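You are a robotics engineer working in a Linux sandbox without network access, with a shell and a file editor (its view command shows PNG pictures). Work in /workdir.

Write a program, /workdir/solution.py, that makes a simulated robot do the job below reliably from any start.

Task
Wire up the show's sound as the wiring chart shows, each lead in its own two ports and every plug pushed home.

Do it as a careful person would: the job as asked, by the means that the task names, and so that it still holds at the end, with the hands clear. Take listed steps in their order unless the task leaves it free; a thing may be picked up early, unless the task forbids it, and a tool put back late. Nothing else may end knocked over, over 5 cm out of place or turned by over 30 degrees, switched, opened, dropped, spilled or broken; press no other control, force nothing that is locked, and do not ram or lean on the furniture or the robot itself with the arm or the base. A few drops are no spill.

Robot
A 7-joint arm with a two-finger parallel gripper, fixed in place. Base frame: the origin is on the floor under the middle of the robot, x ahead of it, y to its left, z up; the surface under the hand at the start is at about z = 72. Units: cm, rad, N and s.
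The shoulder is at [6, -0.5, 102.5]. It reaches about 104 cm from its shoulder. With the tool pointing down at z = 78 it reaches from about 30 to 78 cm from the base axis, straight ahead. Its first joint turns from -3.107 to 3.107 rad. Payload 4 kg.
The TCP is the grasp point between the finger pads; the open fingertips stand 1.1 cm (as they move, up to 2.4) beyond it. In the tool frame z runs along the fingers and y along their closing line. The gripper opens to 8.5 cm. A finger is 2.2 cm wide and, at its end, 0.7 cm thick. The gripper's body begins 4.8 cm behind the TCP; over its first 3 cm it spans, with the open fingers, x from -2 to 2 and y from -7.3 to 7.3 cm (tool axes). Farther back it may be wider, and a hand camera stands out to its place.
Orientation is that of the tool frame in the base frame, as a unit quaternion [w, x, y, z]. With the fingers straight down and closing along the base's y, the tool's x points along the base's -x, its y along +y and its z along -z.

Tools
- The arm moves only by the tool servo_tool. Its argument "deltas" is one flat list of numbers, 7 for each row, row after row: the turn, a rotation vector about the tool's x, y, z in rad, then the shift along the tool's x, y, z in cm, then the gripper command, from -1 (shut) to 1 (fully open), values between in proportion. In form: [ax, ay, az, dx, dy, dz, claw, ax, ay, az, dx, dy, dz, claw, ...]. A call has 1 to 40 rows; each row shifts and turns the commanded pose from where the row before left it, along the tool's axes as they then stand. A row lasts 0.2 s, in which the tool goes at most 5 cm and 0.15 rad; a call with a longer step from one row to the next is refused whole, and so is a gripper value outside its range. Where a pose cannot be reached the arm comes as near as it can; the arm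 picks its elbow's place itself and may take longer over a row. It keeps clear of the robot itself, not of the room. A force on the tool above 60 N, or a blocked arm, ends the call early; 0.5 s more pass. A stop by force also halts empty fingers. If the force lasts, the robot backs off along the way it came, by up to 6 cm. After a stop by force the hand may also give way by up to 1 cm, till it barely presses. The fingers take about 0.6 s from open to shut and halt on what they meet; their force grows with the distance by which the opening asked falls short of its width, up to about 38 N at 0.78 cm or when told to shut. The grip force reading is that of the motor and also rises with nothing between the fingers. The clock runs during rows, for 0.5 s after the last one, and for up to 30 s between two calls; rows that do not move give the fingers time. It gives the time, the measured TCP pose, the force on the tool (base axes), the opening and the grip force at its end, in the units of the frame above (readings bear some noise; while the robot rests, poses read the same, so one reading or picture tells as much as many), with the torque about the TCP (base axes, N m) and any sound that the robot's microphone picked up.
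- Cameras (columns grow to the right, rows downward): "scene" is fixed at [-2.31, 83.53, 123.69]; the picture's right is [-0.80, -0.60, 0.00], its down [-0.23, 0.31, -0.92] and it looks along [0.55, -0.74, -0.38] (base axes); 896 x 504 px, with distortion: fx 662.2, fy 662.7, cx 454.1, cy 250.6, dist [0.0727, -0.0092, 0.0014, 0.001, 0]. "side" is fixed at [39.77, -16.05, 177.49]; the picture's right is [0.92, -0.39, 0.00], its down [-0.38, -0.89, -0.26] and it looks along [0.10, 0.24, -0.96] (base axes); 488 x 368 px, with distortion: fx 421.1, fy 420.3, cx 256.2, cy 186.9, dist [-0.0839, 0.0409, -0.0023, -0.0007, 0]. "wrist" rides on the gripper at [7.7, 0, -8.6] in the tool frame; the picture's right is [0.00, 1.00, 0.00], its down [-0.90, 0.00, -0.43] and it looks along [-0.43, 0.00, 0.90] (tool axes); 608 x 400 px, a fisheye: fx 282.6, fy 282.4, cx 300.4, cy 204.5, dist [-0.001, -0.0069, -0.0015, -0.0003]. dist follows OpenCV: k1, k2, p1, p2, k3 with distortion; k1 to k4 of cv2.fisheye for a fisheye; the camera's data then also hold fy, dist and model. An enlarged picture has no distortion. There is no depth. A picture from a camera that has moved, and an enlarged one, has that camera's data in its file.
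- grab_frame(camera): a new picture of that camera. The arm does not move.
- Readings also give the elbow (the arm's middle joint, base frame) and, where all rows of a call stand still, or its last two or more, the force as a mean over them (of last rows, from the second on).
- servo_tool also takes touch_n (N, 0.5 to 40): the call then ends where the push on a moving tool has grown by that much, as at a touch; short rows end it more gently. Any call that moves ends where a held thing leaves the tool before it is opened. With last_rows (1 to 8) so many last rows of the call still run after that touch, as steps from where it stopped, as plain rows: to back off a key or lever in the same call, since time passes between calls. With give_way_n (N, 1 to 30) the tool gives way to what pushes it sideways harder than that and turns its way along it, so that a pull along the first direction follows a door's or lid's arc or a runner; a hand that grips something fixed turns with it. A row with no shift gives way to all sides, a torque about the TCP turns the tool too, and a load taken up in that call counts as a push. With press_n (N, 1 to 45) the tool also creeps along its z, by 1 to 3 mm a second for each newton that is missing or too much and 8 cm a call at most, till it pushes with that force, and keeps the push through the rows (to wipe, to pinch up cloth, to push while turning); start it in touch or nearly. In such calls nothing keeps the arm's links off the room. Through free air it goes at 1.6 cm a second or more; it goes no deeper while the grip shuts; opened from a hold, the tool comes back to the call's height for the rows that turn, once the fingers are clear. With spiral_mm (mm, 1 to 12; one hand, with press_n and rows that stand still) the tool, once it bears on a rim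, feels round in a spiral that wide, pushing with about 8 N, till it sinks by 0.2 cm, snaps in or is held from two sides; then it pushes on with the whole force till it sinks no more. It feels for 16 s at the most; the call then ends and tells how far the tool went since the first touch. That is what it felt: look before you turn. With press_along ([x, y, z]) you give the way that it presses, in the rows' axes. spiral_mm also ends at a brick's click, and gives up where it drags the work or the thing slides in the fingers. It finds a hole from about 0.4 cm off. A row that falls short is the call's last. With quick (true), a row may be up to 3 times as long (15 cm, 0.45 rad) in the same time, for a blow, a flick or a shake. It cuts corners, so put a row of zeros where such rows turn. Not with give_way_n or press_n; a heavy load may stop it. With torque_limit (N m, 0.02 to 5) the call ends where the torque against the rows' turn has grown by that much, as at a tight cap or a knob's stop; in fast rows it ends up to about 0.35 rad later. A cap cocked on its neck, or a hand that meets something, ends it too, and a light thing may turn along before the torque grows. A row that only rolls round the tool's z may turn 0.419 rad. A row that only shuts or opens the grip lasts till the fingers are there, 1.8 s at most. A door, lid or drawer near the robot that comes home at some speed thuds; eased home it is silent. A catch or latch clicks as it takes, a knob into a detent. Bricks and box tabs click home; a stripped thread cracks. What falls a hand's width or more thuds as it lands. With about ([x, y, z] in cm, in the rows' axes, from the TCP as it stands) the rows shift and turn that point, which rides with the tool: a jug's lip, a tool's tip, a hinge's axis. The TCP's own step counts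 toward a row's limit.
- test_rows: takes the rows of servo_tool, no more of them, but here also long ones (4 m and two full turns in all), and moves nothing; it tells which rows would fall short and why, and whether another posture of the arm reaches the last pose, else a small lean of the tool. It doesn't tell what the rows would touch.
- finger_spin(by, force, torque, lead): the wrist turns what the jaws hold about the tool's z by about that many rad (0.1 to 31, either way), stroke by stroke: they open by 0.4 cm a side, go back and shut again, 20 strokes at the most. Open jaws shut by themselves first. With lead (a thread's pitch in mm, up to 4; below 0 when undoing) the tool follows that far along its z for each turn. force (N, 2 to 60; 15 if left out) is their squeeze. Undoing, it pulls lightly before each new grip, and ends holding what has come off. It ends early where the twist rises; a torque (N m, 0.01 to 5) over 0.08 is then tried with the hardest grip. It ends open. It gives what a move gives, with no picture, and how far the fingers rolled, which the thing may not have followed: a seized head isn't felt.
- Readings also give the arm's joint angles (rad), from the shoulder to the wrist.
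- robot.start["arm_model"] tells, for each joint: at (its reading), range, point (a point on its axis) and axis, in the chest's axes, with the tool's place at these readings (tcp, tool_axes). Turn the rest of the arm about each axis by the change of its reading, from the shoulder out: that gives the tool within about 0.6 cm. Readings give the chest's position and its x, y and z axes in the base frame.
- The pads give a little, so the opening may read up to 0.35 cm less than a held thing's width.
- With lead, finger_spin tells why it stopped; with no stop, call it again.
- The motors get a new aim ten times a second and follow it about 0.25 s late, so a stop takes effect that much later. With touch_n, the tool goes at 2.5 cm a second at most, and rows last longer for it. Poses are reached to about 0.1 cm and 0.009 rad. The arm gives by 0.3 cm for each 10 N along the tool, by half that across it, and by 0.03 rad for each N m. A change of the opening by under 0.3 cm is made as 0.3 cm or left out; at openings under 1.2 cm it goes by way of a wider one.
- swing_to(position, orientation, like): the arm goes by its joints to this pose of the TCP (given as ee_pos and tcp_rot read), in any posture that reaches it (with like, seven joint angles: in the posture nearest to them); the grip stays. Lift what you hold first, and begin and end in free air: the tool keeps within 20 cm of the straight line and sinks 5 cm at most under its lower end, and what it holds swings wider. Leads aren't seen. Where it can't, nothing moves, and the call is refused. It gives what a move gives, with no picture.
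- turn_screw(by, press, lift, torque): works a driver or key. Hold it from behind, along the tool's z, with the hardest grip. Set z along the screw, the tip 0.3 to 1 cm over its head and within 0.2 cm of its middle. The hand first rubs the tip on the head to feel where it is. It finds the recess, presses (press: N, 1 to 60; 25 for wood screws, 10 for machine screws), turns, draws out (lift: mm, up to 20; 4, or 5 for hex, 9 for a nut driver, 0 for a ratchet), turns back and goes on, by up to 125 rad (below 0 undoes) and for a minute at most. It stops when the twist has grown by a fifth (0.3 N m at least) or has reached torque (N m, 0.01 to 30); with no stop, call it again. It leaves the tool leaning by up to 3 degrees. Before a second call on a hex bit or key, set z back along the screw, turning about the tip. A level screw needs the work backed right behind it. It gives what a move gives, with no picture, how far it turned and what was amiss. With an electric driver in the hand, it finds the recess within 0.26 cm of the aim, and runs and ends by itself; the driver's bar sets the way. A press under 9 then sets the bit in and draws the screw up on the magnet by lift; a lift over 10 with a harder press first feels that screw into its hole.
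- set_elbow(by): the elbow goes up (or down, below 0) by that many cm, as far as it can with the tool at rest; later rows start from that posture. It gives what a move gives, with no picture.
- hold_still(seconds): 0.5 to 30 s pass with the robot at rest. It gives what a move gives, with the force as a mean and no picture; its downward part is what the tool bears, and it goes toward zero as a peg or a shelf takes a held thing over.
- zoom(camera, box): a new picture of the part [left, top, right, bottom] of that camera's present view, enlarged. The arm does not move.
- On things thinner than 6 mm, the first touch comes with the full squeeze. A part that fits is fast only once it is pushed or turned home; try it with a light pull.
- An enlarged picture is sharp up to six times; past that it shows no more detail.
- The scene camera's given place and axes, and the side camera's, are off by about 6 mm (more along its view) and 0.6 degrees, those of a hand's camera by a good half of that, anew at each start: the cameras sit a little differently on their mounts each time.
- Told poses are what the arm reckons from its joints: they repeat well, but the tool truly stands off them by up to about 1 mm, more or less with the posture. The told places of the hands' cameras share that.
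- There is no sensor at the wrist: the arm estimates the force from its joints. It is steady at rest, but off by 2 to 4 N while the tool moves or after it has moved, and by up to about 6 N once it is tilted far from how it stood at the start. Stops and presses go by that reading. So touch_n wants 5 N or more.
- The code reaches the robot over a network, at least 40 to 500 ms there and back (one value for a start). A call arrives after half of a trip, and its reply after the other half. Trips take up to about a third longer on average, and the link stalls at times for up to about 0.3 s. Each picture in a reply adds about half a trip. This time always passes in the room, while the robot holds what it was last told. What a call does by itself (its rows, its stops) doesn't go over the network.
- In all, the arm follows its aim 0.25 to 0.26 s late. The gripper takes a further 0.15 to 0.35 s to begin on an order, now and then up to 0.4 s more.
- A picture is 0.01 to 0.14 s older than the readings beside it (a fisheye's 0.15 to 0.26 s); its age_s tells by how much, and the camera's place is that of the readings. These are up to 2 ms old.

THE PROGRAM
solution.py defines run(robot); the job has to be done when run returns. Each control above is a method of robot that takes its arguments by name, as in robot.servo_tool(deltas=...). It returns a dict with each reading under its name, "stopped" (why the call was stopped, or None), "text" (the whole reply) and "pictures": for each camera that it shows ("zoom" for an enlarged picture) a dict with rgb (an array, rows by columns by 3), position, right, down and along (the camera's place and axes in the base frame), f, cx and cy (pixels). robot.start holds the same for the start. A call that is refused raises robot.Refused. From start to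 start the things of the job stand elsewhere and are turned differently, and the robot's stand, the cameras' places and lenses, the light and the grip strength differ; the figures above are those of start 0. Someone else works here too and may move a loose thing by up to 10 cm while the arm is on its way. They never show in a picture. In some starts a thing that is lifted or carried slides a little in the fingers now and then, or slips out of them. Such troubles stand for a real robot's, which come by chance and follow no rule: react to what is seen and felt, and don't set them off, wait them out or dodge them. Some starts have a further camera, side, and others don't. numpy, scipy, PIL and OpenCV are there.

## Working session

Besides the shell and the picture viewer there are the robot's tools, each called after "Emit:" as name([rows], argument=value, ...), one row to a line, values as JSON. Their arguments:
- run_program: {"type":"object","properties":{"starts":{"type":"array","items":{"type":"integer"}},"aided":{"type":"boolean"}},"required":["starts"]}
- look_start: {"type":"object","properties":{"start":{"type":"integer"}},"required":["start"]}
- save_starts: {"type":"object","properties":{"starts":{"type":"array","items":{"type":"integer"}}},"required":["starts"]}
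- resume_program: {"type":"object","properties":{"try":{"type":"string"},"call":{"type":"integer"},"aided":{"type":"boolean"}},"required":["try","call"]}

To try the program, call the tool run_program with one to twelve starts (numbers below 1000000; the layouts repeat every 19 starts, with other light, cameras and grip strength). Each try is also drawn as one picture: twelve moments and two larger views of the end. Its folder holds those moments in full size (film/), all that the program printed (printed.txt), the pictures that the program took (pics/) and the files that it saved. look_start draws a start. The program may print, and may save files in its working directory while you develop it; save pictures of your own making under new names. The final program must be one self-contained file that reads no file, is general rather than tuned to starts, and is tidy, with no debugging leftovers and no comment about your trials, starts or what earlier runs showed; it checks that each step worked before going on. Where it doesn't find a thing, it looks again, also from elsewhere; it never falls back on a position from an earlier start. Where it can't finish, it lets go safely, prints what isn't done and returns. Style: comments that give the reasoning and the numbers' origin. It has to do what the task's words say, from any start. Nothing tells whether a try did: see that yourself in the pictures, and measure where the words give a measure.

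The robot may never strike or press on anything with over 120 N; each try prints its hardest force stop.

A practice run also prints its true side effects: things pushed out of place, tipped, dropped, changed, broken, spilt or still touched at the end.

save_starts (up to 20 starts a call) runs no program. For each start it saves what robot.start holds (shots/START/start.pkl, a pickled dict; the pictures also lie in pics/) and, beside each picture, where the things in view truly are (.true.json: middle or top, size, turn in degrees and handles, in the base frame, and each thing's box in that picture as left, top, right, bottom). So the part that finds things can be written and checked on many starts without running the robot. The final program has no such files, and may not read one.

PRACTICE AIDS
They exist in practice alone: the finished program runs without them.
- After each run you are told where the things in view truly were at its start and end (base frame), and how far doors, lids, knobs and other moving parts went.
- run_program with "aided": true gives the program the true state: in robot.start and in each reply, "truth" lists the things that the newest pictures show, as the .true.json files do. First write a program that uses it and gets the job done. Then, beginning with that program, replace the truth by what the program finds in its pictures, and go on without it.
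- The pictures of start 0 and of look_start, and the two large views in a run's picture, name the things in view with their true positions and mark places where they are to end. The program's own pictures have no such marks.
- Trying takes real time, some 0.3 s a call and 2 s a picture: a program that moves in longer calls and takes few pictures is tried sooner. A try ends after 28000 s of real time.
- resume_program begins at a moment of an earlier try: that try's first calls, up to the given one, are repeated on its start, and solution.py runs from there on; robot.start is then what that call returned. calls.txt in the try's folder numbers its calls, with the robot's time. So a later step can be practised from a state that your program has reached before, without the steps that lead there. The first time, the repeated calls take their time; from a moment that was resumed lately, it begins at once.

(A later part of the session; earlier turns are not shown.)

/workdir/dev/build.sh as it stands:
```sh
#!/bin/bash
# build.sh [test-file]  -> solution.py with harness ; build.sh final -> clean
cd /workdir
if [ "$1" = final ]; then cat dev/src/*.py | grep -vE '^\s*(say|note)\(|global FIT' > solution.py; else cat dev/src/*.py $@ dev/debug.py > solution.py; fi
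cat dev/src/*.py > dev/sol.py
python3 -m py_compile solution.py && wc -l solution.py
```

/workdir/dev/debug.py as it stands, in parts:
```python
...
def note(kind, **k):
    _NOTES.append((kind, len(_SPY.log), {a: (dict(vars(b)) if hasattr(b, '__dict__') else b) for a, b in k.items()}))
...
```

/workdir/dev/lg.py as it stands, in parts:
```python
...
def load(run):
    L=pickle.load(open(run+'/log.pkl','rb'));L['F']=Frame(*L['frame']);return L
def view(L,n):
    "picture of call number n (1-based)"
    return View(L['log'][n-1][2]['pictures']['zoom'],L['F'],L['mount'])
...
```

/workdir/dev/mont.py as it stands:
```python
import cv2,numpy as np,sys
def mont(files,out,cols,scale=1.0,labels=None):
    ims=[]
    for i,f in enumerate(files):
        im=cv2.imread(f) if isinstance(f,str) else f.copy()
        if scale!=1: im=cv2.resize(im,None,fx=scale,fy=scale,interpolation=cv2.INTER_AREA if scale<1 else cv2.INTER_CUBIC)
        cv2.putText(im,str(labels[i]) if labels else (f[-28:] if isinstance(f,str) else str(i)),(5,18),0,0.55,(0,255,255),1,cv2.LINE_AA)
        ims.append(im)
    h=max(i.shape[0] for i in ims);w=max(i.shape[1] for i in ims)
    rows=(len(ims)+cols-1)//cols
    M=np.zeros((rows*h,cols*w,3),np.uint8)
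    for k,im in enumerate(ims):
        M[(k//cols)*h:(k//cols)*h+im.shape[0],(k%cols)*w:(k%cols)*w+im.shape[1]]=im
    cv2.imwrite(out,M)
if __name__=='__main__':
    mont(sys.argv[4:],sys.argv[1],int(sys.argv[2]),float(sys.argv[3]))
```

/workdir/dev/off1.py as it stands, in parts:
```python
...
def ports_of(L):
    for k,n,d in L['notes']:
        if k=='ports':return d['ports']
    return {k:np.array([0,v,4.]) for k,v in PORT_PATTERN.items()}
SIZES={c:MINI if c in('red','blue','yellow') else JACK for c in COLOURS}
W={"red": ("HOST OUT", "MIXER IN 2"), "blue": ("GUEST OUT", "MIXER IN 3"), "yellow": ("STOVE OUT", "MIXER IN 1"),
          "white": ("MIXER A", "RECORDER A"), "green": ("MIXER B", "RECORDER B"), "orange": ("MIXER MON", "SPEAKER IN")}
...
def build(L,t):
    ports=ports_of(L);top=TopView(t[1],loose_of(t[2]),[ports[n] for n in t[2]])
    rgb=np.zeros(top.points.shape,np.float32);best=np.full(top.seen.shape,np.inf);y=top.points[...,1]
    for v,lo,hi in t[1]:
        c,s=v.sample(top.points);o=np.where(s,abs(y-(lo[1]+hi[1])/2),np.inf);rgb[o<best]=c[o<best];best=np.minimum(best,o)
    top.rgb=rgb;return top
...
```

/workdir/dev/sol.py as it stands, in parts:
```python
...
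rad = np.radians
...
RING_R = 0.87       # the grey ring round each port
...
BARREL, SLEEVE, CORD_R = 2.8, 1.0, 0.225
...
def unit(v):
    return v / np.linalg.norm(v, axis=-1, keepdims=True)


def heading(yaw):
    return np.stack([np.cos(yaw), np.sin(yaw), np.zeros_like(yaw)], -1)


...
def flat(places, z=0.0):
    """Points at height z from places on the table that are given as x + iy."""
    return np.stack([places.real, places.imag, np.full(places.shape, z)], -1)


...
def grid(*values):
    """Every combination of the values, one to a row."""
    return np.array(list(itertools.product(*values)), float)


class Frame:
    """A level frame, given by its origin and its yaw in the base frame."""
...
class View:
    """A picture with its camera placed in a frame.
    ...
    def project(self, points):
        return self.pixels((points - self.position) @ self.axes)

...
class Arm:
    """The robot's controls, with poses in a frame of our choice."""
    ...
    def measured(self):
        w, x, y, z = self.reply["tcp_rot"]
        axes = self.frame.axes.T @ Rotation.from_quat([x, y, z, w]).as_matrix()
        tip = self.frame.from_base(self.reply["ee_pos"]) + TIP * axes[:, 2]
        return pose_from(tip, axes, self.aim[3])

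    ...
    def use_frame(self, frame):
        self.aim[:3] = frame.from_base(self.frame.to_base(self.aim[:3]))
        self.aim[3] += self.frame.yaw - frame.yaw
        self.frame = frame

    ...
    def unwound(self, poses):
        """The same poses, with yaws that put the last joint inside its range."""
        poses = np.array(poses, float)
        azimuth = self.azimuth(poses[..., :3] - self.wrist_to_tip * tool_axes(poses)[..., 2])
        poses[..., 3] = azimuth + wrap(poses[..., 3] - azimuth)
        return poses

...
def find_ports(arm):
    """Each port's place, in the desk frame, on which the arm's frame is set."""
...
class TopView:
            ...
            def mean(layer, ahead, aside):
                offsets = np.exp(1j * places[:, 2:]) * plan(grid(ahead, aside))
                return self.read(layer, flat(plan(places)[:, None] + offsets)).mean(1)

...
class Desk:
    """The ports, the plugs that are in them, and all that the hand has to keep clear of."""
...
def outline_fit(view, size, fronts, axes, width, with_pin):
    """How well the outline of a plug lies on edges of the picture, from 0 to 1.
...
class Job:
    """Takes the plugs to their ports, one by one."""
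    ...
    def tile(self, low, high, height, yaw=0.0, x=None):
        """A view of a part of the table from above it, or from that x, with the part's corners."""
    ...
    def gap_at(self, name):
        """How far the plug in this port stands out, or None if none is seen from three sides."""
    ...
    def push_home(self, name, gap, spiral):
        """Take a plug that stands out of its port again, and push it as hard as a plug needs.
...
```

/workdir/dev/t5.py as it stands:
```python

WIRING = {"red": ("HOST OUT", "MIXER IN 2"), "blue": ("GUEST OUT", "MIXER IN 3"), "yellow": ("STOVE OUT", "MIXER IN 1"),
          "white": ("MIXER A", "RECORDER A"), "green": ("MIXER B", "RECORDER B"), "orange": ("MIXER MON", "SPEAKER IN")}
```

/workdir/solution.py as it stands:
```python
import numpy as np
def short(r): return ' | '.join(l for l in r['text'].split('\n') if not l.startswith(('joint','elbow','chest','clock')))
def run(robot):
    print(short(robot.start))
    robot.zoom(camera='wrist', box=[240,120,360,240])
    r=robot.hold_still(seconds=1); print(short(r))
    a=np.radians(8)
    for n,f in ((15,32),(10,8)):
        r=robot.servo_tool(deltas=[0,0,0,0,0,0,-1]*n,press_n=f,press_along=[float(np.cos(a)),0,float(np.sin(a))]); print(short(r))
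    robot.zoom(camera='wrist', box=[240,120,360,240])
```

View /workdir/dev/chk/o4.png

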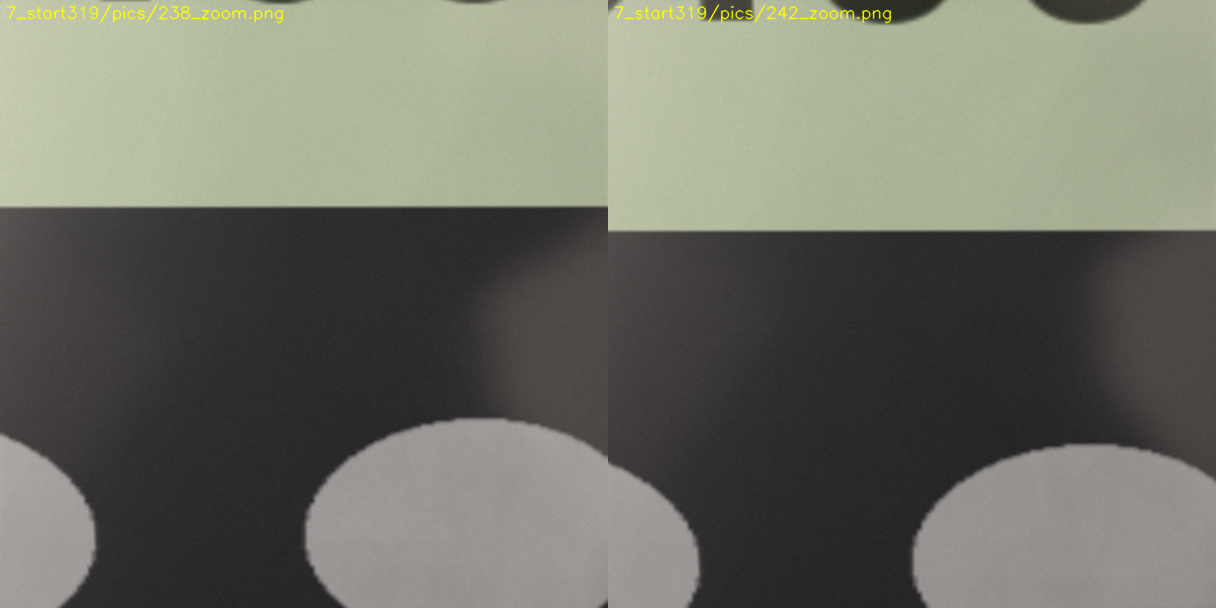

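```bash
cd /workdir && cat > dev/t6.py <<'E'

def run(robot):
    arm = Arm(robot)
    desk = Desk(find_ports(arm)); note('ports', ports=desk.ports)
E
dev/build.sh dev/t5.py dev/t6.py
```

```text
2051 solution.py
```

Emit:
run_program(starts=[316,319])

```text
start 316: the program ran to its end; ended at 61 s after 34 calls; force stops 0; side effects: none; picture: runs/058_start316/film.png
truly, at the start (base frame, cm): red lead middle [71.3, -29.0, 72.3]; red plug middle [57.2, -34.6, 72.6], turned 81.0 degrees; red plug middle [59.0, -37.9, 72.6], turned 100.0 degrees; blue lead middle [56.3, -20.2, 70.6]; blue plug middle [41.6, -23.3, 72.6], turned 113.0 degrees; blue plug middle [43.3, -26.9, 72.6], turned 115.0 degrees; yellow lead middle [63.0, -45.7, 72.3]; yellow plug middle [49.3, -41.4, 72.6], turned -111.0 degrees; yellow plug middle [47.7, -44.9, 72.6], turned 54.0 degrees; white lead middle [12.2, -22.8, 72.3]; white plug middle [28.1, -23.6, 72.7], turned -94.0 degrees; white plug middle [27.5, -27.3, 72.7], turned -96.0 degrees; green lead middle [19.4, -43.2, 72.3]; green plug middle [35.3, -43.1, 72.7], turned 67.0 degrees; green plug middle [34.8, -46.8, 72.7], turned -90.0 degrees; orange lead middle [18.9, -31.6, 72.3]
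truly, at the end (base frame, cm): red lead middle [71.3, -29.0, 72.3]; red plug middle [57.2, -34.6, 72.6], turned 81.0 degrees; red plug middle [59.0, -37.9, 72.6], turned 100.0 degrees; blue lead middle [56.3, -20.2, 70.6]; blue plug middle [41.6, -23.3, 72.6], turned 113.0 degrees; blue plug middle [43.3, -26.9, 72.6], turned 115.0 degrees; yellow lead middle [63.0, -45.7, 72.3]; yellow plug middle [49.3, -41.4, 72.6], turned -111.0 degrees; yellow plug middle [47.7, -44.9, 72.6], turned 54.0 degrees; white lead middle [12.2, -22.8, 72.3]; white plug middle [28.1, -23.6, 72.7], turned -94.0 degrees; white plug middle [27.5, -27.3, 72.7], turned -96.0 degrees; green lead middle [19.4, -43.2, 72.3]; green plug middle [35.3, -43.1, 72.7], turned 67.0 degrees; green plug middle [34.8, -46.8, 72.7], turned -90.0 degrees; orange lead middle [18.9, -31.6, 72.3]

start 319: the program ran to its end; ended at 32 s after 30 calls; force stops 0; side effects: none; picture: runs/058_start319/film.png
truly, at the start (base frame, cm): red lead middle [46.1, 48.6, 72.4]; red plug middle [37.4, 35.9, 72.6], turned 149.0 degrees; red plug middle [40.8, 34.6, 72.6], turned 155.0 degrees; blue lead middle [29.2, 37.5, 72.2]; blue plug middle [36.4, 24.3, 72.6], turned -144.0 degrees; blue plug middle [39.5, 26.5, 72.6], turned -144.0 degrees; yellow lead middle [48.7, 42.4, 72.4]; yellow plug middle [48.0, 26.0, 72.6], turned 180.0 degrees; yellow plug middle [52.8, 29.5, 72.6], turned 176.0 degrees; white lead middle [28.9, 0.3, 72.3]; white plug middle [29.4, 16.2, 72.7], turned 155.0 degrees; white plug middle [33.1, 15.7, 72.7], turned -2.0 degrees; green lead middle [50.6, -11.3, 72.3]; green plug middle [47.9, 3.0, 72.7], turned -161.0 degrees; green plug middle [51.3,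 4.6, 72.7], turned 29.0 degrees; orange lead middle [43.4, -1.6, 72.3]
truly, at the end (base frame, cm): red lead middle [46.1, 48.6, 72.4]; red plug middle [37.4, 35.9, 72.6], turned 149.0 degrees; red plug middle [40.8, 34.6, 72.6], turned 155.0 degrees; blue lead middle [29.2, 37.5, 72.2]; blue plug middle [36.4, 24.3, 72.6], turned -144.0 degrees; blue plug middle [39.5, 26.5, 72.6], turned -144.0 degrees; yellow lead middle [48.7, 42.4, 72.4]; yellow plug middle [48.0, 26.0, 72.6], turned 180.0 degrees; yellow plug middle [52.8, 29.5, 72.6], turned 176.0 degrees; white lead middle [28.9, 0.3, 72.3]; white plug middle [29.4, 16.2, 72.7], turned 155.0 degrees; white plug middle [33.1, 15.7, 72.7], turned -2.0 degrees; green lead middle [50.6, -11.3, 72.3]; green plug middle [47.9, 3.0, 72.7], turned -161.0 degrees; green plug middle [51.3, 4.6, 72.7], turned 29.0 degrees; orange lead middle [43.4, -1.6, 72.3]
```

```bash
cd /workdir && cat > dev/probe.sh <<'E'
#!/bin/bash
# probe.sh LOGRUN  < body : harness with arm, desk, job ready
cd /workdir
cat > dev/t6.py <<F

def run(robot):
    import pickle
    L = pickle.load(open('/workdir/runs/$1/log.pkl', 'rb')); now = robot.start; robot.start = L['start']
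    arm = Arm(robot); arm.use_frame(Frame(*L['frame'])); arm.mount = L['mount']; arm.reply = now
    arm.aim = arm.unwound(arm.measured()); arm.opening = now['opening'] * (now['opening'] > 1.6)
    desk = Desk([k['ports'] for kd, n, k in L['notes'] if kd == 'ports'][0]); note('ports', ports=desk.ports)
    del L
    job = Job(arm, desk, WIRING)
F
sed 's/^/    /' >> dev/t6.py
dev/build.sh dev/t5.py dev/t6.py
E
chmod +x dev/probe.sh; dev/probe.sh 058_start319 <<'E'
name='RECORDER B'
g=desk.plugged[name]=job.gap_at(name)
job.push_home(name,g,0); g=job.gap_at(name)
job.push_home(name,g,3); g=job.gap_at(name)
E
```

```text
2060 solution.py
```

Emit:
resume_program(try="056_start319", call=209)

```text
start 319: the program ran to its end; ended at 338 s after 26 calls; force stops 0; side effects: none; picture: runs/059_start319/film.png
truly, at the start (base frame, cm): red lead middle [46.1, 48.6, 72.4]; red plug middle [37.4, 35.9, 72.6], turned 149.0 degrees; red plug middle [40.8, 34.6, 72.6], turned 155.0 degrees; blue lead middle [29.2, 37.5, 72.2]; blue plug middle [36.4, 24.3, 72.6], turned -144.0 degrees; blue plug middle [39.5, 26.5, 72.6], turned -144.0 degrees; yellow lead middle [48.7, 42.4, 72.4]; yellow plug middle [48.0, 26.0, 72.6], turned 180.0 degrees; yellow plug middle [52.8, 29.5, 72.6], turned 176.0 degrees; white lead middle [28.9, 0.3, 72.3]; white plug middle [29.4, 16.2, 72.7], turned 155.0 degrees; white plug middle [33.1, 15.7, 72.7], turned -2.0 degrees; green lead middle [50.6, -11.3, 72.3]; green plug middle [47.9, 3.0, 72.7], turned -161.0 degrees; green plug middle [51.3, 4.6, 72.7], turned 29.0 degrees; orange lead middle [43.4, -1.6, 72.3]
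truly, at the end (base frame, cm): red lead middle [46.3, 52.4, 73.4]; red plug middle [52.3, 55.5, 76.0], turned -87.0 degrees; red plug middle [38.8, 36.2, 72.6], turned 153.0 degrees; blue lead middle [35.6, 45.1, 73.0]; blue plug middle [52.3, 47.5, 76.0], turned -91.0 degrees; blue plug middle [38.3, 28.4, 72.6], turned 27.0 degrees; yellow lead middle [47.3, 43.8, 72.4]; yellow plug middle [48.0, 28.4, 72.6], turned -172.0 degrees; yellow plug middle [52.7, 29.8, 72.6], turned -169.0 degrees; white lead middle [28.9, 0.3, 72.3]; white plug middle [29.4, 16.2, 72.7], turned 155.0 degrees; white plug middle [33.1, 15.7, 72.7], turned -2.0 degrees; green lead middle [43.0, -10.2, 72.9]; green plug middle [53.1, -5.6, 76.0], turned -89.0 degrees; green plug middle [51.6, 4.7, 72.7], turned 0.0 degrees; orange lead middle [40.1, -20.0, 72.9]
```

```bash
cd /workdir && cut -c1-330 runs/059_start319/debug.txt; python3 dev/mont.py dev/chk/o4.png 3 0.8 runs/059_start319/pics/*_zoom.png
```

```text
  #2 servo t=295/1 [-11.89 -25.2   16.02] [ 0. 10. -0.] F[ 2. -0. -0.] o=2.80 q=[-0.4  0.2 -0.2  2.2  0.   0.6  0.1]  
  #3 zoom
GAP RECORDER B 0.12 0.7510612
  #5 servo t=297/4 [ -5.02 -27.12   9.66] [-0. 23. 20.] F[ 2. -0. -0.] o=2.41 q=[-1.1  0.7 -0.7  2.2 -0.3  0.3  0.7]  
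  #6 servo t=299/5 [ -2.25 -24.92   3.61] [-0. 23. 20.] F[ 2. -1.  0.] o=2.41 q=[-0.9  0.8 -0.6  2.1 -0.3  0.1  0.7]  
  #7 servo t=300/7 [ -2.26 -25.03   3.55] [-0. 23. 20.] F[ 2. -2.  1.] o=1.43 q=[-0.9  0.8 -0.6  2.1 -0.3  0.1  0.7]  
  #8 servo t=304/14 [ -1.03 -25.1    3.83] [-0. 19. 21.] F[-33.  -7.  -7.] o=1.43 q=[-0.8  0.8 -0.6  2.  -0.3  0.2  0.7] {'press_n': 45} 
  #9 servo t=307/19 [ -1.02 -25.08   3.8 ] [-0. 22. 20.] F[-13.  -3.  -6.] o=1.43 q=[-0.9  0.8 -0.6  2.1 -0.3  0.1  0.7] {'press_n': 8} 
AGAIN RECORDER B 0.12 0 False [-13.  -3.  -6.]
  #10 servo t=308/20 [ -1.02 -25.08   3.81] [-0. 22. 20.] F[3. 0. 1.] o=2.41 q=[-0.9  0.8 -0.6  2.1 -0.3  0.1  0.7]  
  #11 servo t=310/21 [ -3.52 -27.4   10.32] [ 0. 23. 20.] F[ 2. -1. -0.] o=2.41 q=[-1.   0.6 -0.7  2.1 -0.3  0.3  0.7]  
  #13 servo t=312/23 [-11.44 -25.2   16.12] [-0. 11. -0.] F[ 1. -0. -1.] o=2.41 q=[-0.4  0.2 -0.3  2.2  0.1  0.6  0.1]  
  #14 servo t=313/24 [-11.9  -25.22  15.97] [-0. 10.  0.] F[ 2. -0. -0.] o=2.41 q=[-0.4  0.2 -0.3  2.2  0.1  0.6  0.1]  
  #15 zoom
GAP RECORDER B 0.03 0.6997081
  #17 servo t=316/26 [ -4.89 -27.17   9.66] [-0. 23. 20.] F[ 2. -0.  0.] o=2.41 q=[-1.   0.6 -0.7  2.2 -0.3  0.3  0.7]  
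  #18 servo t=318/28 [ -2.13 -24.94   3.62] [-0. 23. 20.] F[ 2. -1.  1.] o=2.41 q=[-0.9  0.8 -0.6  2.1 -0.3  0.1  0.7]  
  #19 servo t=319/30 [ -2.15 -25.04   3.62] [-0. 23. 20.] F[ 1. -2.  1.] o=1.43 q=[-0.9  0.8 -0.6  2.1 -0.3  0.1  0.7]  
  #20 servo t=332/54 [ -1.07 -25.01   3.49] [-0. 12. 21.] F[-14.  -3.   1.] o=1.40 q=[-0.7  0.8 -0.4  1.9 -0.3  0.4  0.6] {'press_n': 45, 'spiral_mm': 3} the tool went since the first touch: [1.49, -0.1, -0.03] | stopped in row 3: it sank and bears again, or is held from two sides; the commanded pose is now the measured one
AGAIN RECORDER B 0.03 3 False [-14.  -3.   1.]
  #21 servo t=333/55 [ -1.08 -24.88   3.4 ] [-0. 12. 21.] F[-1. -1.  0.] o=2.41 q=[-0.7  0.8 -0.4  1.9 -0.3  0.4  0.6]  
  #22 servo t=335/57 [ -3.04 -27.48   9.87] [-0. 12. 21.] F[ 2.  1. -1.] o=2.41 q=[-0.8  0.6 -0.4  1.9 -0.3  0.6  0.6]  
  #24 servo t=337/59 [-11.85 -25.36  15.94] [ 0. 10. -0.] F[ 0. -1. -1.] o=2.41 q=[-0.4  0.2 -0.2  2.2  0.   0.6  0.2]  
  #25 servo t=338/59 [-11.99 -25.19  15.95] [-0. 10. -0.] F[ 1. -0. -0.] o=2.41 q=[-0.4  0.2 -0.2  2.2  0.   0.6  0.1]  
  #26 zoom
GAP RECORDER B 0.03 0.71556467
```

View /workdir/dev/chk/o4.png

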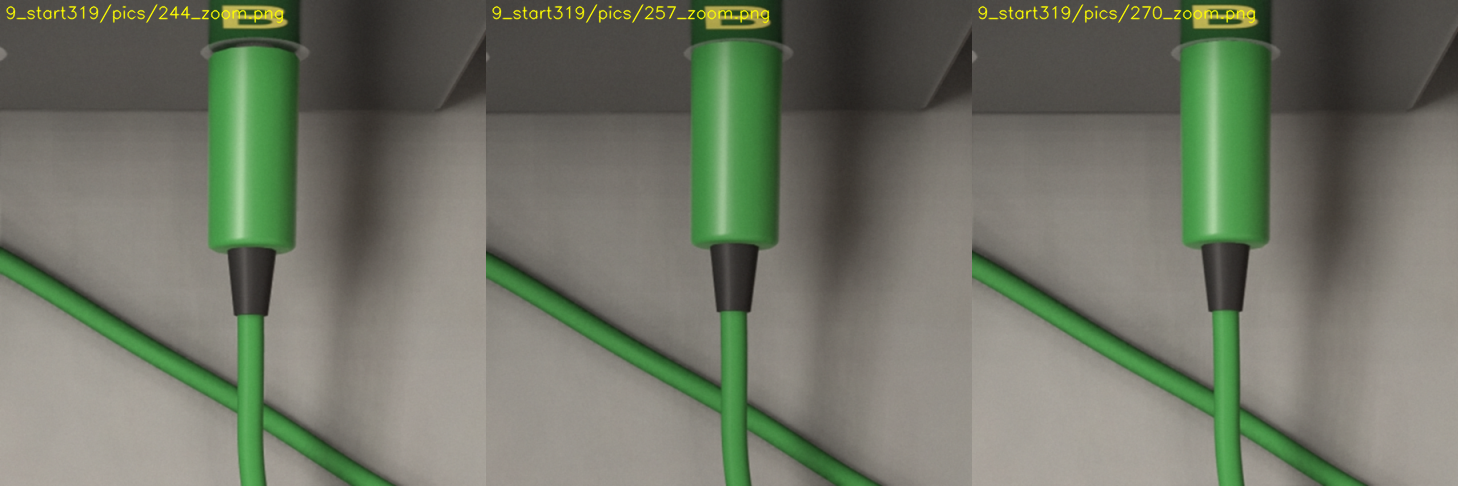

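```bash
cd /workdir && cat dev/lg.py; sed -n 112,166p dev/src/a_core.py; nproc; free -g | head -2; ls -la runs/*/log.pkl | awk '{s+=$5} END {print NR, s/1e9}'; df -h /workdir | tail -1
```

```text
import sys,time,pickle;sys.path.insert(0,'/workdir/dev')
from sol import *
from mont import mont
np.set_printoptions(suppress=True,linewidth=200)
def load(run):
    L=pickle.load(open(run+'/log.pkl','rb'));L['F']=Frame(*L['frame']);return L
def view(L,n):
    "picture of call number n (1-based)"
    return View(L['log'][n-1][2]['pictures']['zoom'],L['F'],L['mount'])
def after(L,kind):
    return [(view(L,n+1),k) for kd,n,k in L['notes'] if kd==kind]
def bgr(a):return np.ascontiguousarray(np.clip(a,0,255).astype(np.uint8)[...,::-1])
BGR={'red':(0,0,255),'orange':(0,140,255),'yellow':(0,255,255),'green':(0,200,0),'blue':(255,80,0),'white':(255,255,255)}
def draw_top(t,masks=False):
    im=bgr(t.rgb) if hasattr(t,'rgb') else np.zeros(t.points.shape)
    if masks:
        im=np.full_like(im,90).astype(float)
        for c,l in t.layers.items():im+=l[...,None]*(np.array(BGR[c])-90)
        im*=1-t.dark[...,None];im[~t.seen]=(60,0,60);im=np.clip(im,0,255).astype(np.uint8)
    im=np.ascontiguousarray(im[::-1,::-1]);H,W=im.shape[:2]
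    t.px=px=lambda p:(int(round(W-1-t.cells(p)[1])),int(round(H-1-t.cells(p)[0])))
    for p in t.plugs:
        l=np.cross([0,0,1],heading(p.yaw))*p.size[0]
        cv2.polylines(im,[np.array([px(p.at(a)+b*l) for a,b in((1.4,1),(1.4,-1),(-1.4,-1),(-1.4,1))])],True,(255,0,255),1)
        cv2.line(im,px(p.at(1.4)),px(p.at(1.4+p.size[2])),(255,0,255));cv2.putText(im,'%s%.2f'%(p.colour[0],p.score),px(p.middle+[.9,1.5,0]),0,.4,(255,255,0))
    return im
        return np.asarray(points) @ self.axes.T + self.origin


class View:
    """A picture with its camera placed in a frame.

    mount corrects the told place: a rotation vector and a shift, in the camera's own axes.
    """

    def __init__(self, picture, frame, mount=np.zeros(6)):
        self.picture = picture
        self.rgb = picture["rgb"]
        told = np.column_stack([picture[k] for k in ("right", "down", "along")])
        self.position = frame.from_base(picture["position"] + told @ mount[3:])
        self.axes = frame.axes.T @ told @ Rotation.from_rotvec(mount[:3]).as_matrix()
        self.f = np.array([picture["f"], picture.get("fy", picture["f"])])
        self.centre = np.array([picture["cx"], picture["cy"]])

    def project(self, points):
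        return self.pixels((points - self.position) @ self.axes)

    def pixels(self, local):
        """Pixels of points that are given in the camera's own axes."""
        xy, depth = local[..., :2], local[..., 2:]
        model, k = self.picture.get("model"), self.picture.get("dist")
        if model == "fisheye":
            r = np.linalg.norm(xy, axis=-1, keepdims=True) + 1e-9
            t = np.arctan2(r, depth)
            xy = xy / r * t * np.polyval(np.r_[k[::-1], 1], t * t)
        else:
            xy = xy / np.maximum(depth, 1e-3)
            if model == "radial":       # the tangential terms are under a pixel
                r2 = np.minimum((xy * xy).sum(-1, keepdims=True), 2.0)
                xy = xy * np.polyval([k[4], k[1], k[0], 1], r2)
        return xy * self.f + self.centre

    def rays(self, pixels):
        """Unit rays through pixels of an enlarged (so undistorted) picture."""
        xy = (np.asarray(pixels) - self.centre) / self.f
        return unit(xy @ self.axes[:, :2].T + self.axes[:, 2])

    def on_plane(self, pixels, axis, level):
        """Where those rays meet the plane on which that coordinate has that level."""
        rays = self.rays(pixels)
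        return self.position + rays * ((level - self.position[axis]) / rays[..., axis, None])

    def sample(self, points):
        """The colours at a 2-D array of points, and which of them lie in the picture."""
        px = self.project(points).astype(np.float32)
        seen = ((px > 0) & (px < np.array(self.rgb.shape[1::-1]) - 1)).all(-1)
        seen &= unit(points - self.position) @ self.axes[:, 2] > 0.5
        colours = cv2.remap(self.rgb, px[..., 0], px[..., 1], cv2.INTER_LINEAR,
                            borderMode=cv2.BORDER_REPLICATE)
        return colours.astype(np.float32), seen

2
               total        used        free      shared  buff/cache   available
Mem:               3           0           3           0           0           3
142 14.3111
/dev/vda        252G   24G   58G  29% /
```

```bash
cd /workdir && mkdir -p dev/seatdata && cat > dev/mkseats.py <<'E'
from off1 import *
import os
C={n:c for c in W for n in W[c]}
for r in sorted(glob.glob('/workdir/runs/0[2-5]*')):
    b=os.path.basename(r)
    if int(b[:3])<21 or not os.path.exists(r+'/log.pkl') or os.path.exists(f'/workdir/dev/seatdata/{b}.pkl'): continue
    try: L=load(r)
    except Exception as e: print(b,'fail',e); continue
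    P=ports_of(L);out=[]
    for kd,n,k in L['notes']:
        if kd!='seat' or n>=len(L['log']) or L['log'][n][0]!='zoom': continue
        heard=None
        for m in range(n-1,max(n-14,-1),-1):
            nm,kw,rep=L['log'][m]
            if nm=='zoom' and m<n-1: break
            if 'press_n' in kw: heard=bool(heard) or 'snap' in rep['text']
        pic=L['log'][n][2]['pictures']['zoom']
        out.append(dict(run=b,call=n+1,name=k['name'],heard=heard,port=P[k['name']],size=SIZES[C[k['name']]],frame=L['frame'],mount=L['mount'],pic=dict(pic,rgb=cv2.imencode('.png',pic['rgb'])[1])))
    pickle.dump(out,open(f'/workdir/dev/seatdata/{b}.pkl','wb')); print(b,len(out),end='; ',flush=True)
    del L
E
cd dev && time python3 mkseats.py; du -sh seatdata
```

```text
021_start14 24; 021_start15 24; 021_start16 24; 021_start17 24; 021_start18 24; 021_start19 24; 021_start21 25; 021_start30 26; 022_start10 15; 022_start18 16; 022_start21 15; 022_start30 19; 022_start5 12; 022_start6 18; 023_start20 9; 023_start22 24; 023_start23 24; 023_start25 24; 023_start26 46; 023_start29 24; 023_start37 25; 023_start49 24; 024_start20 0; 025_start20 0; 026_start20 16; 027_start20 0; 028_start24 25; 028_start26 33; 028_start27 24; 028_start31 24; 028_start33 24; 028_start34 24; 028_start35 24; 028_start38 24; 028_start39 30; 028_start45 31; 029_start39 1; 030_start45 3; 031_start41 26; 031_start44 30; 031_start48 25; 031_start52 27; 031_start53 28; 031_start56 24; 031_start58 24; 031_start64 24; 032_start56 0; 033_start133 24; 033_start135 24; 033_start137 33; 033_start138 24; 033_start141 24; 033_start142 28; 033_start144 24; 033_start145 30; 033_start146 24; 033_start149 25; 033_start150 27; 033_start151 27; 034_start142 3; 035_start142 9; 036_start142 23; 037_start149 2; 038_start53 2;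 039_start41 2; 042_start212 24; 042_start213 27; 051_start213 0; 052_start213 13; 053_start229 24; 053_start230 25; 053_start231 24; 053_start232 24; 053_start233 24; 053_start234 24; 053_start235 24; 053_start236 24; 053_start237 24; 053_start240 24; 054_start137 fail sol.Frame() argument after * must be an iterable, not NoneType
055_start212 fail sol.Frame() argument after * must be an iterable, not NoneType
058_start316 0; 058_start319 0; 059_start319 3; 673M	seatdata
real	0m33.055s
user	0m23.546s
sys	0m4.387s
```

```bash
cd /workdir/dev && cat > seat2.py <<'E'
from off1 import *
import os
def items(pat='*'):
    for f in sorted(glob.glob(f'/workdir/dev/seatdata/{pat}.pkl')):
        for d in pickle.load(open(f,'rb')):
            pic=dict(d['pic'],rgb=cv2.imdecode(d['pic']['rgb'],1))
            d['view']=View(pic,Frame(*d['frame']),d['mount']); yield d
def steps(view,fronts,axes,width,outline):
    to_eye = view.position - fronts
    side = unit(np.cross(axes, to_eye))
    basis = np.stack([np.broadcast_to(axes,side.shape), side, np.cross(side, axes)], 1)
    blur = 0.7 * width * view.f[0] / np.linalg.norm(to_eye[0])
    picture = cv2.GaussianBlur(view.rgb.astype(np.float32), (0, 0), blur)
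    def colours(out):
        px = view.project(fronts[:, None] + outline(out) @ basis).astype(np.float32)
        return cv2.remap(picture, px, None, cv2.INTER_LINEAR, borderMode=cv2.BORDER_REPLICATE)
    return colours(-width)-colours(width)
X=np.array([1.,0,0])
def ring(view,port,r,w=0.025,R=RING_R):
    lim=np.arccos((r+0.06)/RING_R)
    a=np.linspace(-lim,lim,9); a=np.r_[a,np.pi-a]
    outline=lambda out: np.column_stack([out*np.sin(a),(R+out)*np.cos(a),R*np.sin(a)])
    g=grid(np.arange(-0.3,0.301,0.01),np.arange(-0.24,0.241,0.02),[0])
    s=steps(view,port+g,X,w,outline).mean(-1)
    fit=(s/(np.abs(s)+10)).mean(1)
    return g[fit.argmax()],fit.max()
def rimfit(view,front,yaw,r,which,w=0.02):
    a=rad(np.linspace(35,145,12)) if which=='f' else rad(np.linspace(50,130,12))
    if which=='f': outline=lambda out: np.column_stack([np.full(12,out),r*np.cos(a),r*np.sin(a)])
    else: outline=lambda out: np.column_stack([np.full(12,-BARREL-out),.88*r*np.cos(a),.88*r*np.sin(a)])
    g=np.arange(-0.09,0.091,0.005)
    s=np.linalg.norm(steps(view,front+g[:,None]*X,heading(yaw),w,outline),axis=-1)
    fit=s.mean(1)
    return g[fit.argmax()],fit.max()
def coarse(view,port,size):
    gap, aside, yaw = grid(np.arange(-0.15, size[2], 0.03), np.linspace(-0.16, 0.16, 9), np.linspace(-0.12, 0.12, 7)).T
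    fit = outline_fit(view, size, port + flat(1j * aside - gap), heading(yaw), 0.04, False)
    i=fit.argmax();return gap[i],aside[i],yaw[i],fit[i]
if __name__=='__main__':
    out=[]
    for d in items():
        v,p,s=d['view'],d['port'],d['size']
        gap,aside,yaw,fit=coarse(v,p,s)
        o,rf=ring(v,p,s[0])
        fr=p+(-gap,aside,0)
        f,ff=rimfit(v,fr,yaw,s[0],'f');b,bf=rimfit(v,fr,yaw,s[0],'b')
        out.append(dict(run=d['run'],call=d['call'],name=d['name'],heard=d['heard'],jack=s[0]>0.65,gap=gap,fit=fit,ring=o,rf=rf,aside=aside,yaw=yaw,front=gap-f+o[0],rear=gap-b+o[0],ff=ff,bf=bf))
    pickle.dump(out,open('/workdir/dev/seat2.pkl','wb'))
E
time python3 seat2.py; cat > seat3.py <<'E'
import pickle,numpy as np
np.set_printoptions(suppress=True,linewidth=200,precision=3)
O=pickle.load(open('/workdir/dev/seat2.pkl','rb'))
print(len(O))
for jack in (0,1):
    S=[o for o in O if o['jack']==jack and o['fit']>0.56 and o['gap']<0.27]
    print('jack',jack,len(S))
    q=[0,1,5,25,50,75,95,99,100]
    for k,f in (('gap',lambda o:o['gap']),('gap+ring',lambda o:o['gap']+o['ring'][0]),('ringx',lambda o:o['ring'][0]),('ringy',lambda o:o['ring'][1]),('y-aside',lambda o:o['ring'][1]-o['aside']),('rf',lambda o:o['rf']),('front',lambda o:o['front']),('rear',lambda o:o['rear'])):
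        print('%9s'%k,np.percentile([f(o) for o in S],q))
E
python3 seat3.py
```

```text
1644
jack 0 701
      gap [-0.09 -0.03 -0.03  0.    0.03  0.06  0.09  0.12  0.24]
 gap+ring [-0.01 -0.01  0.    0.    0.01  0.02  0.03  0.05  0.28]
    ringx [-0.12 -0.11 -0.08 -0.04 -0.01  0.    0.03  0.06  0.12]
    ringy [-0.22 -0.12 -0.06 -0.04 -0.02 -0.    0.02  0.04  0.08]
  y-aside [-0.06 -0.04 -0.02 -0.02 -0.    0.02  0.02  0.04  0.06]
       rf [0.544 0.567 0.583 0.623 0.652 0.676 0.707 0.736 0.763]
    front [-0.085 -0.08  -0.08  -0.075 -0.07   0.005  0.015  0.04   0.285]
     rear [0.005 0.01  0.015 0.02  0.025 0.03  0.045 0.06  0.305]
jack 1 717
      gap [-0.12 -0.06 -0.03  0.    0.03  0.06  0.09  0.18  0.24]
 gap+ring [-0.06 -0.05 -0.04 -0.01  0.01  0.01  0.03  0.07  0.2 ]
    ringx [-0.24  -0.148 -0.09  -0.04  -0.02   0.     0.03   0.05   0.11 ]
    ringy [-0.22  -0.177 -0.08  -0.04  -0.02  -0.     0.04   0.057  0.08 ]
  y-aside [-0.06 -0.04 -0.04 -0.02 -0.02 -0.    0.02  0.02  0.04]
       rf [0.502 0.541 0.565 0.622 0.657 0.695 0.736 0.75  0.776]
    front [-0.055 -0.055 -0.05  -0.045 -0.01   0.     0.015  0.049  0.18 ]
     rear [0.02  0.025 0.03  0.035 0.04  0.045 0.055 0.089 0.22 ]
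real	1m37.308s
user	1m22.372s
sys	0m15.200s
```

```bash
cd /workdir/dev && cat > seat4.py <<'E'
from seat2 import *
O=pickle.load(open('/workdir/dev/seat2.pkl','rb'))
S=[o for o in O if o['fit']>0.56 and o['gap']<0.4]
for o in S:o['g']=o['rear']-(0.04 if o['jack'] else 0.025)
S.sort(key=lambda o:-o['g'])
S=S[:40]
ims=[];lab=[]
for o in S:
    d=[d for d in pickle.load(open(f"/workdir/dev/seatdata/{o['run']}.pkl",'rb')) if d['call']==o['call']][0]
    v=View(dict(d['pic'],rgb=cv2.imdecode(d['pic']['rgb'],1)),Frame(*d['frame']),d['mount'])
    c=v.project(d['port']+o['ring']);im=cv2.getRectSubPix(bgr(v.rgb),(200,130),(float(c[0]),float(c[1])+15))
    ims.append(im);lab.append('%s %.3f %s'%(o['run'][9:],o['g'],{None:'-',True:'snap',False:'no'}[o['heard']]))
mont(ims,'chk/s1.png',8,1.0,lab)
print([(o['run'][:3]+'_'+o['run'][9:],o['call'],round(o['g'],3),round(o['gap'],2),o['heard']) for o in S if o['heard'] is not None])
E
python3 seat4.py
```

```text
[('031_41', 401, np.float64(0.375), np.float64(0.39), False), ('022_30', 370, np.float64(0.35), np.float64(0.36), False), ('033_150', 225, np.float64(0.335), np.float64(0.33), False), ('022_5', 239, np.float64(0.29), np.float64(0.33), False), ('028_24', 267, np.float64(0.28), np.float64(0.24), False), ('028_39', 120, np.float64(0.255), np.float64(0.3), False), ('022_30', 484, np.float64(0.21), np.float64(0.27), False), ('033_150', 235, np.float64(0.18), np.float64(0.21), False), ('036_142', 60, np.float64(0.165), np.float64(0.18), False), ('022_21', 83, np.float64(0.14), np.float64(0.24), True), ('022_21', 93, np.float64(0.12), np.float64(0.21), False), ('022_30', 185, np.float64(0.115), np.float64(0.15), True), ('022_21', 376, np.float64(0.1), np.float64(0.06), True), ('022_5', 402, np.float64(0.1), np.float64(0.15), True),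 ('036_142', 13, np.float64(0.07), np.float64(0.03), True), ('022_18', 172, np.float64(0.065), np.float64(0.12), True), ('028_39', 550, np.float64(0.05), np.float64(0.12), True), ('023_20', 272, np.float64(0.045), np.float64(0.06), True), ('023_22', 251, np.float64(0.045), np.float64(0.09), True), ('022_21', 187, np.float64(0.035), np.float64(0.0), True), ('022_10', 457, np.float64(0.035), np.float64(0.06), True), ('022_30', 274, np.float64(0.035), np.float64(0.06), True), ('053_234', 270, np.float64(0.035), np.float64(0.06), True), ('022_6', 82, np.float64(0.025), np.float64(-0.03), True), ('031_48', 172, np.float64(0.025), np.float64(0.03), True), ('031_41', 411, np.float64(0.025), np.float64(0.06), True), ('022_5', 249, np.float64(0.025), np.float64(0.06), True)]
```

View /workdir/dev/chk/s1.png

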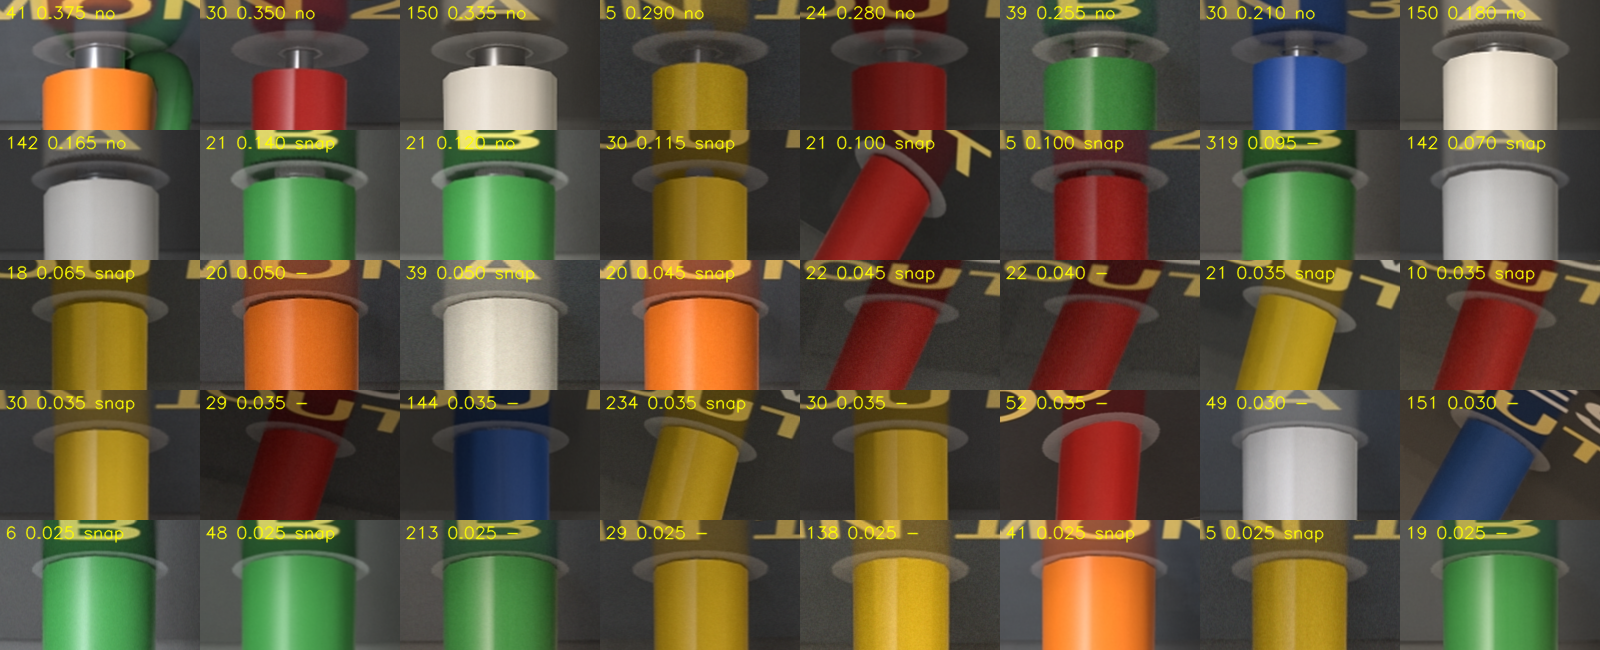

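```bash
cd /workdir/dev && cat > seat5.py <<'E'
from seat2 import *
O=pickle.load(open('/workdir/dev/seat2.pkl','rb'))
def ring_u(view,port,r,w=0.025):
    lim=np.arccos((r+0.06)/RING_R)
    a=np.linspace(-lim,lim,9); a=np.r_[a,np.pi-a]
    outline=lambda out: np.column_stack([out*np.sin(a),(RING_R+out)*np.cos(a),RING_R*np.sin(a)])
    g=grid(np.arange(-0.3,0.301,0.01),np.arange(-0.24,0.241,0.02),[0])
    s=np.linalg.norm(steps(view,port+g,X,w,outline),axis=-1)
    fit=(s/(s+20)).mean(1)
    return g[fit.argmax()],fit.max()
for o,d in zip(O,items()):
    v,p,s=d['view'],d['port'],d['size']
    e=v.position-p; o['lean']=np.degrees(np.arctan2(-e[0],np.hypot(e[1],e[2]))); o['dist']=np.linalg.norm(e)
    o['ring_u']=ring_u(v,p,s[0])[0]
    g=o['gap']+np.arange(-0.09,0.091,0.01)
    for w in (0.02,0.03):
        f=outline_fit(v,s,p+flat(1j*o['aside']-g),np.tile(heading(o['yaw']),(len(g),1)),w,False)
        o['fine%d'%(w*100)]=g[f.argmax()]+o['ring'][0]
pickle.dump(O,open('/workdir/dev/seat5.pkl','wb'))
E
python3 seat5.py; cat > seat6.py <<'E'
import pickle,numpy as np
np.set_printoptions(suppress=True,linewidth=200,precision=3)
O=pickle.load(open('/workdir/dev/seat5.pkl','rb'))
S=[o for o in O if o['fit']>0.56 and o['gap']<0.3]
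q=[0,1,5,25,50,75,95,99,100]
print('ring_u-ring',np.percentile([o['ring_u'][0]-o['ring'][0] for o in S],q))
print('lean',np.percentile([o['lean'] for o in S],q),'dist',np.percentile([o['dist'] for o in S],q))
for lo,hi in((0,18),(18,25),(25,32),(32,90)):
    T=[o for o in S if lo<=o['lean']<hi and o['rear']<0.13]
    if T:
        print(lo,hi,len(T))
        for k in('rear','fine2','fine3'):print('  %6s'%k,np.percentile([o[k] for o in T],q))
S.sort(key=lambda o:-o['rear'])
for o in S[:24]:print(o['run'],o['call'],o['heard'],'lean %.0f rear %.3f front %.3f fine2 %.3f fine3 %.3f coarse %.3f rf %.2f'%(o['lean'],o['rear'],o['front'],o['fine2'],o['fine3'],o['gap']+o['ring'][0],o['rf']))
E
python3 seat6.py
```

```text
ring_u-ring [-0.01 -0.01  0.    0.    0.    0.    0.    0.    0.44]
lean [12.38  13.443 13.594 13.822 14.019 14.168 14.359 14.514 22.219] dist [24.551 24.601 24.624 24.667 24.702 24.744 24.847 25.549 27.695]
0 18 1402
    rear [0.005 0.01  0.015 0.025 0.035 0.04  0.05  0.065 0.125]
   fine2 [-0.05 -0.05 -0.04  0.    0.01  0.01  0.02  0.04  0.11]
   fine3 [-0.05 -0.05 -0.04  0.01  0.01  0.01  0.02  0.04  0.11]
18 25 9
    rear [0.03  0.03  0.032 0.045 0.045 0.045 0.099 0.12  0.125]
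   fine2 [0.02  0.02  0.02  0.02  0.02  0.03  0.064 0.077 0.08 ]
   fine3 [0.02  0.02  0.02  0.02  0.02  0.03  0.07  0.086 0.09 ]
028_start24 267 False lean 14 rear 0.305 front 0.285 fine2 0.290 fine3 0.290 coarse 0.280 rf 0.65
028_start39 120 False lean 14 rear 0.295 front 0.250 fine2 0.260 fine3 0.270 coarse 0.260 rf 0.65
022_start30 484 False lean 14 rear 0.235 front 0.215 fine2 0.220 fine3 0.220 coarse 0.220 rf 0.57
033_start150 235 False lean 14 rear 0.220 front 0.180 fine2 0.180 fine3 0.190 coarse 0.200 rf 0.68
036_start142 60 False lean 14 rear 0.205 front 0.160 fine2 0.170 fine3 0.170 coarse 0.170 rf 0.65
022_start21 83 True lean 14 rear 0.180 front 0.145 fine2 0.160 fine3 0.150 coarse 0.160 rf 0.72
022_start21 93 False lean 14 rear 0.160 front 0.125 fine2 0.130 fine3 0.130 coarse 0.140 rf 0.72
022_start30 185 True lean 14 rear 0.140 front 0.120 fine2 0.130 fine3 0.130 coarse 0.140 rf 0.64
059_start319 3 None lean 14 rear 0.135 front 0.085 fine2 0.080 fine3 0.090 coarse 0.100 rf 0.63
022_start21 376 True lean 22 rear 0.125 front 0.010 fine2 0.080 fine3 0.090 coarse 0.100 rf 0.74
022_start5 402 True lean 14 rear 0.125 front 0.105 fine2 0.110 fine3 0.110 coarse 0.120 rf 0.64
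036_start142 13 True lean 14 rear 0.110 front 0.060 fine2 0.060 fine3 0.070 coarse 0.090 rf 0.69
026_start20 169 None lean 14 rear 0.090 front 0.050 fine2 0.060 fine3 0.070 coarse 0.080 rf 0.62
022_start18 172 True lean 14 rear 0.090 front 0.070 fine2 0.080 fine3 0.080 coarse 0.090 rf 0.68
028_start39 550 True lean 14 rear 0.090 front 0.045 fine2 0.060 fine3 0.060 coarse 0.070 rf 0.67
023_start20 272 True lean 14 rear 0.085 front 0.050 fine2 0.060 fine3 0.060 coarse 0.070 rf 0.64
023_start49 509 None lean 14 rear 0.070 front 0.035 fine2 0.040 fine3 0.040 coarse 0.040 rf 0.64
023_start22 251 True lean 14 rear 0.070 front -0.005 fine2 0.050 fine3 0.050 coarse 0.040 rf 0.63
022_start6 82 True lean 14 rear 0.065 front -0.045 fine2 0.030 fine3 0.040 coarse 0.020 rf 0.60
031_start48 172 True lean 14 rear 0.065 front -0.045 fine2 0.010 fine3 0.020 coarse 0.010 rf 0.65
052_start213 83 None lean 14 rear 0.065 front 0.025 fine2 0.020 fine3 0.030 coarse 0.030 rf 0.55
023_start22 512 None lean 14 rear 0.065 front 0.030 fine2 0.050 fine3 0.040 coarse 0.050 rf 0.64
031_start41 411 True lean 14 rear 0.065 front 0.025 fine2 0.030 fine3 0.040 coarse 0.050 rf 0.62
021_start19 608 None lean 14 rear 0.065 front -0.050 fine2 0.010 fine3 0.010 coarse 0.020 rf 0.57
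```

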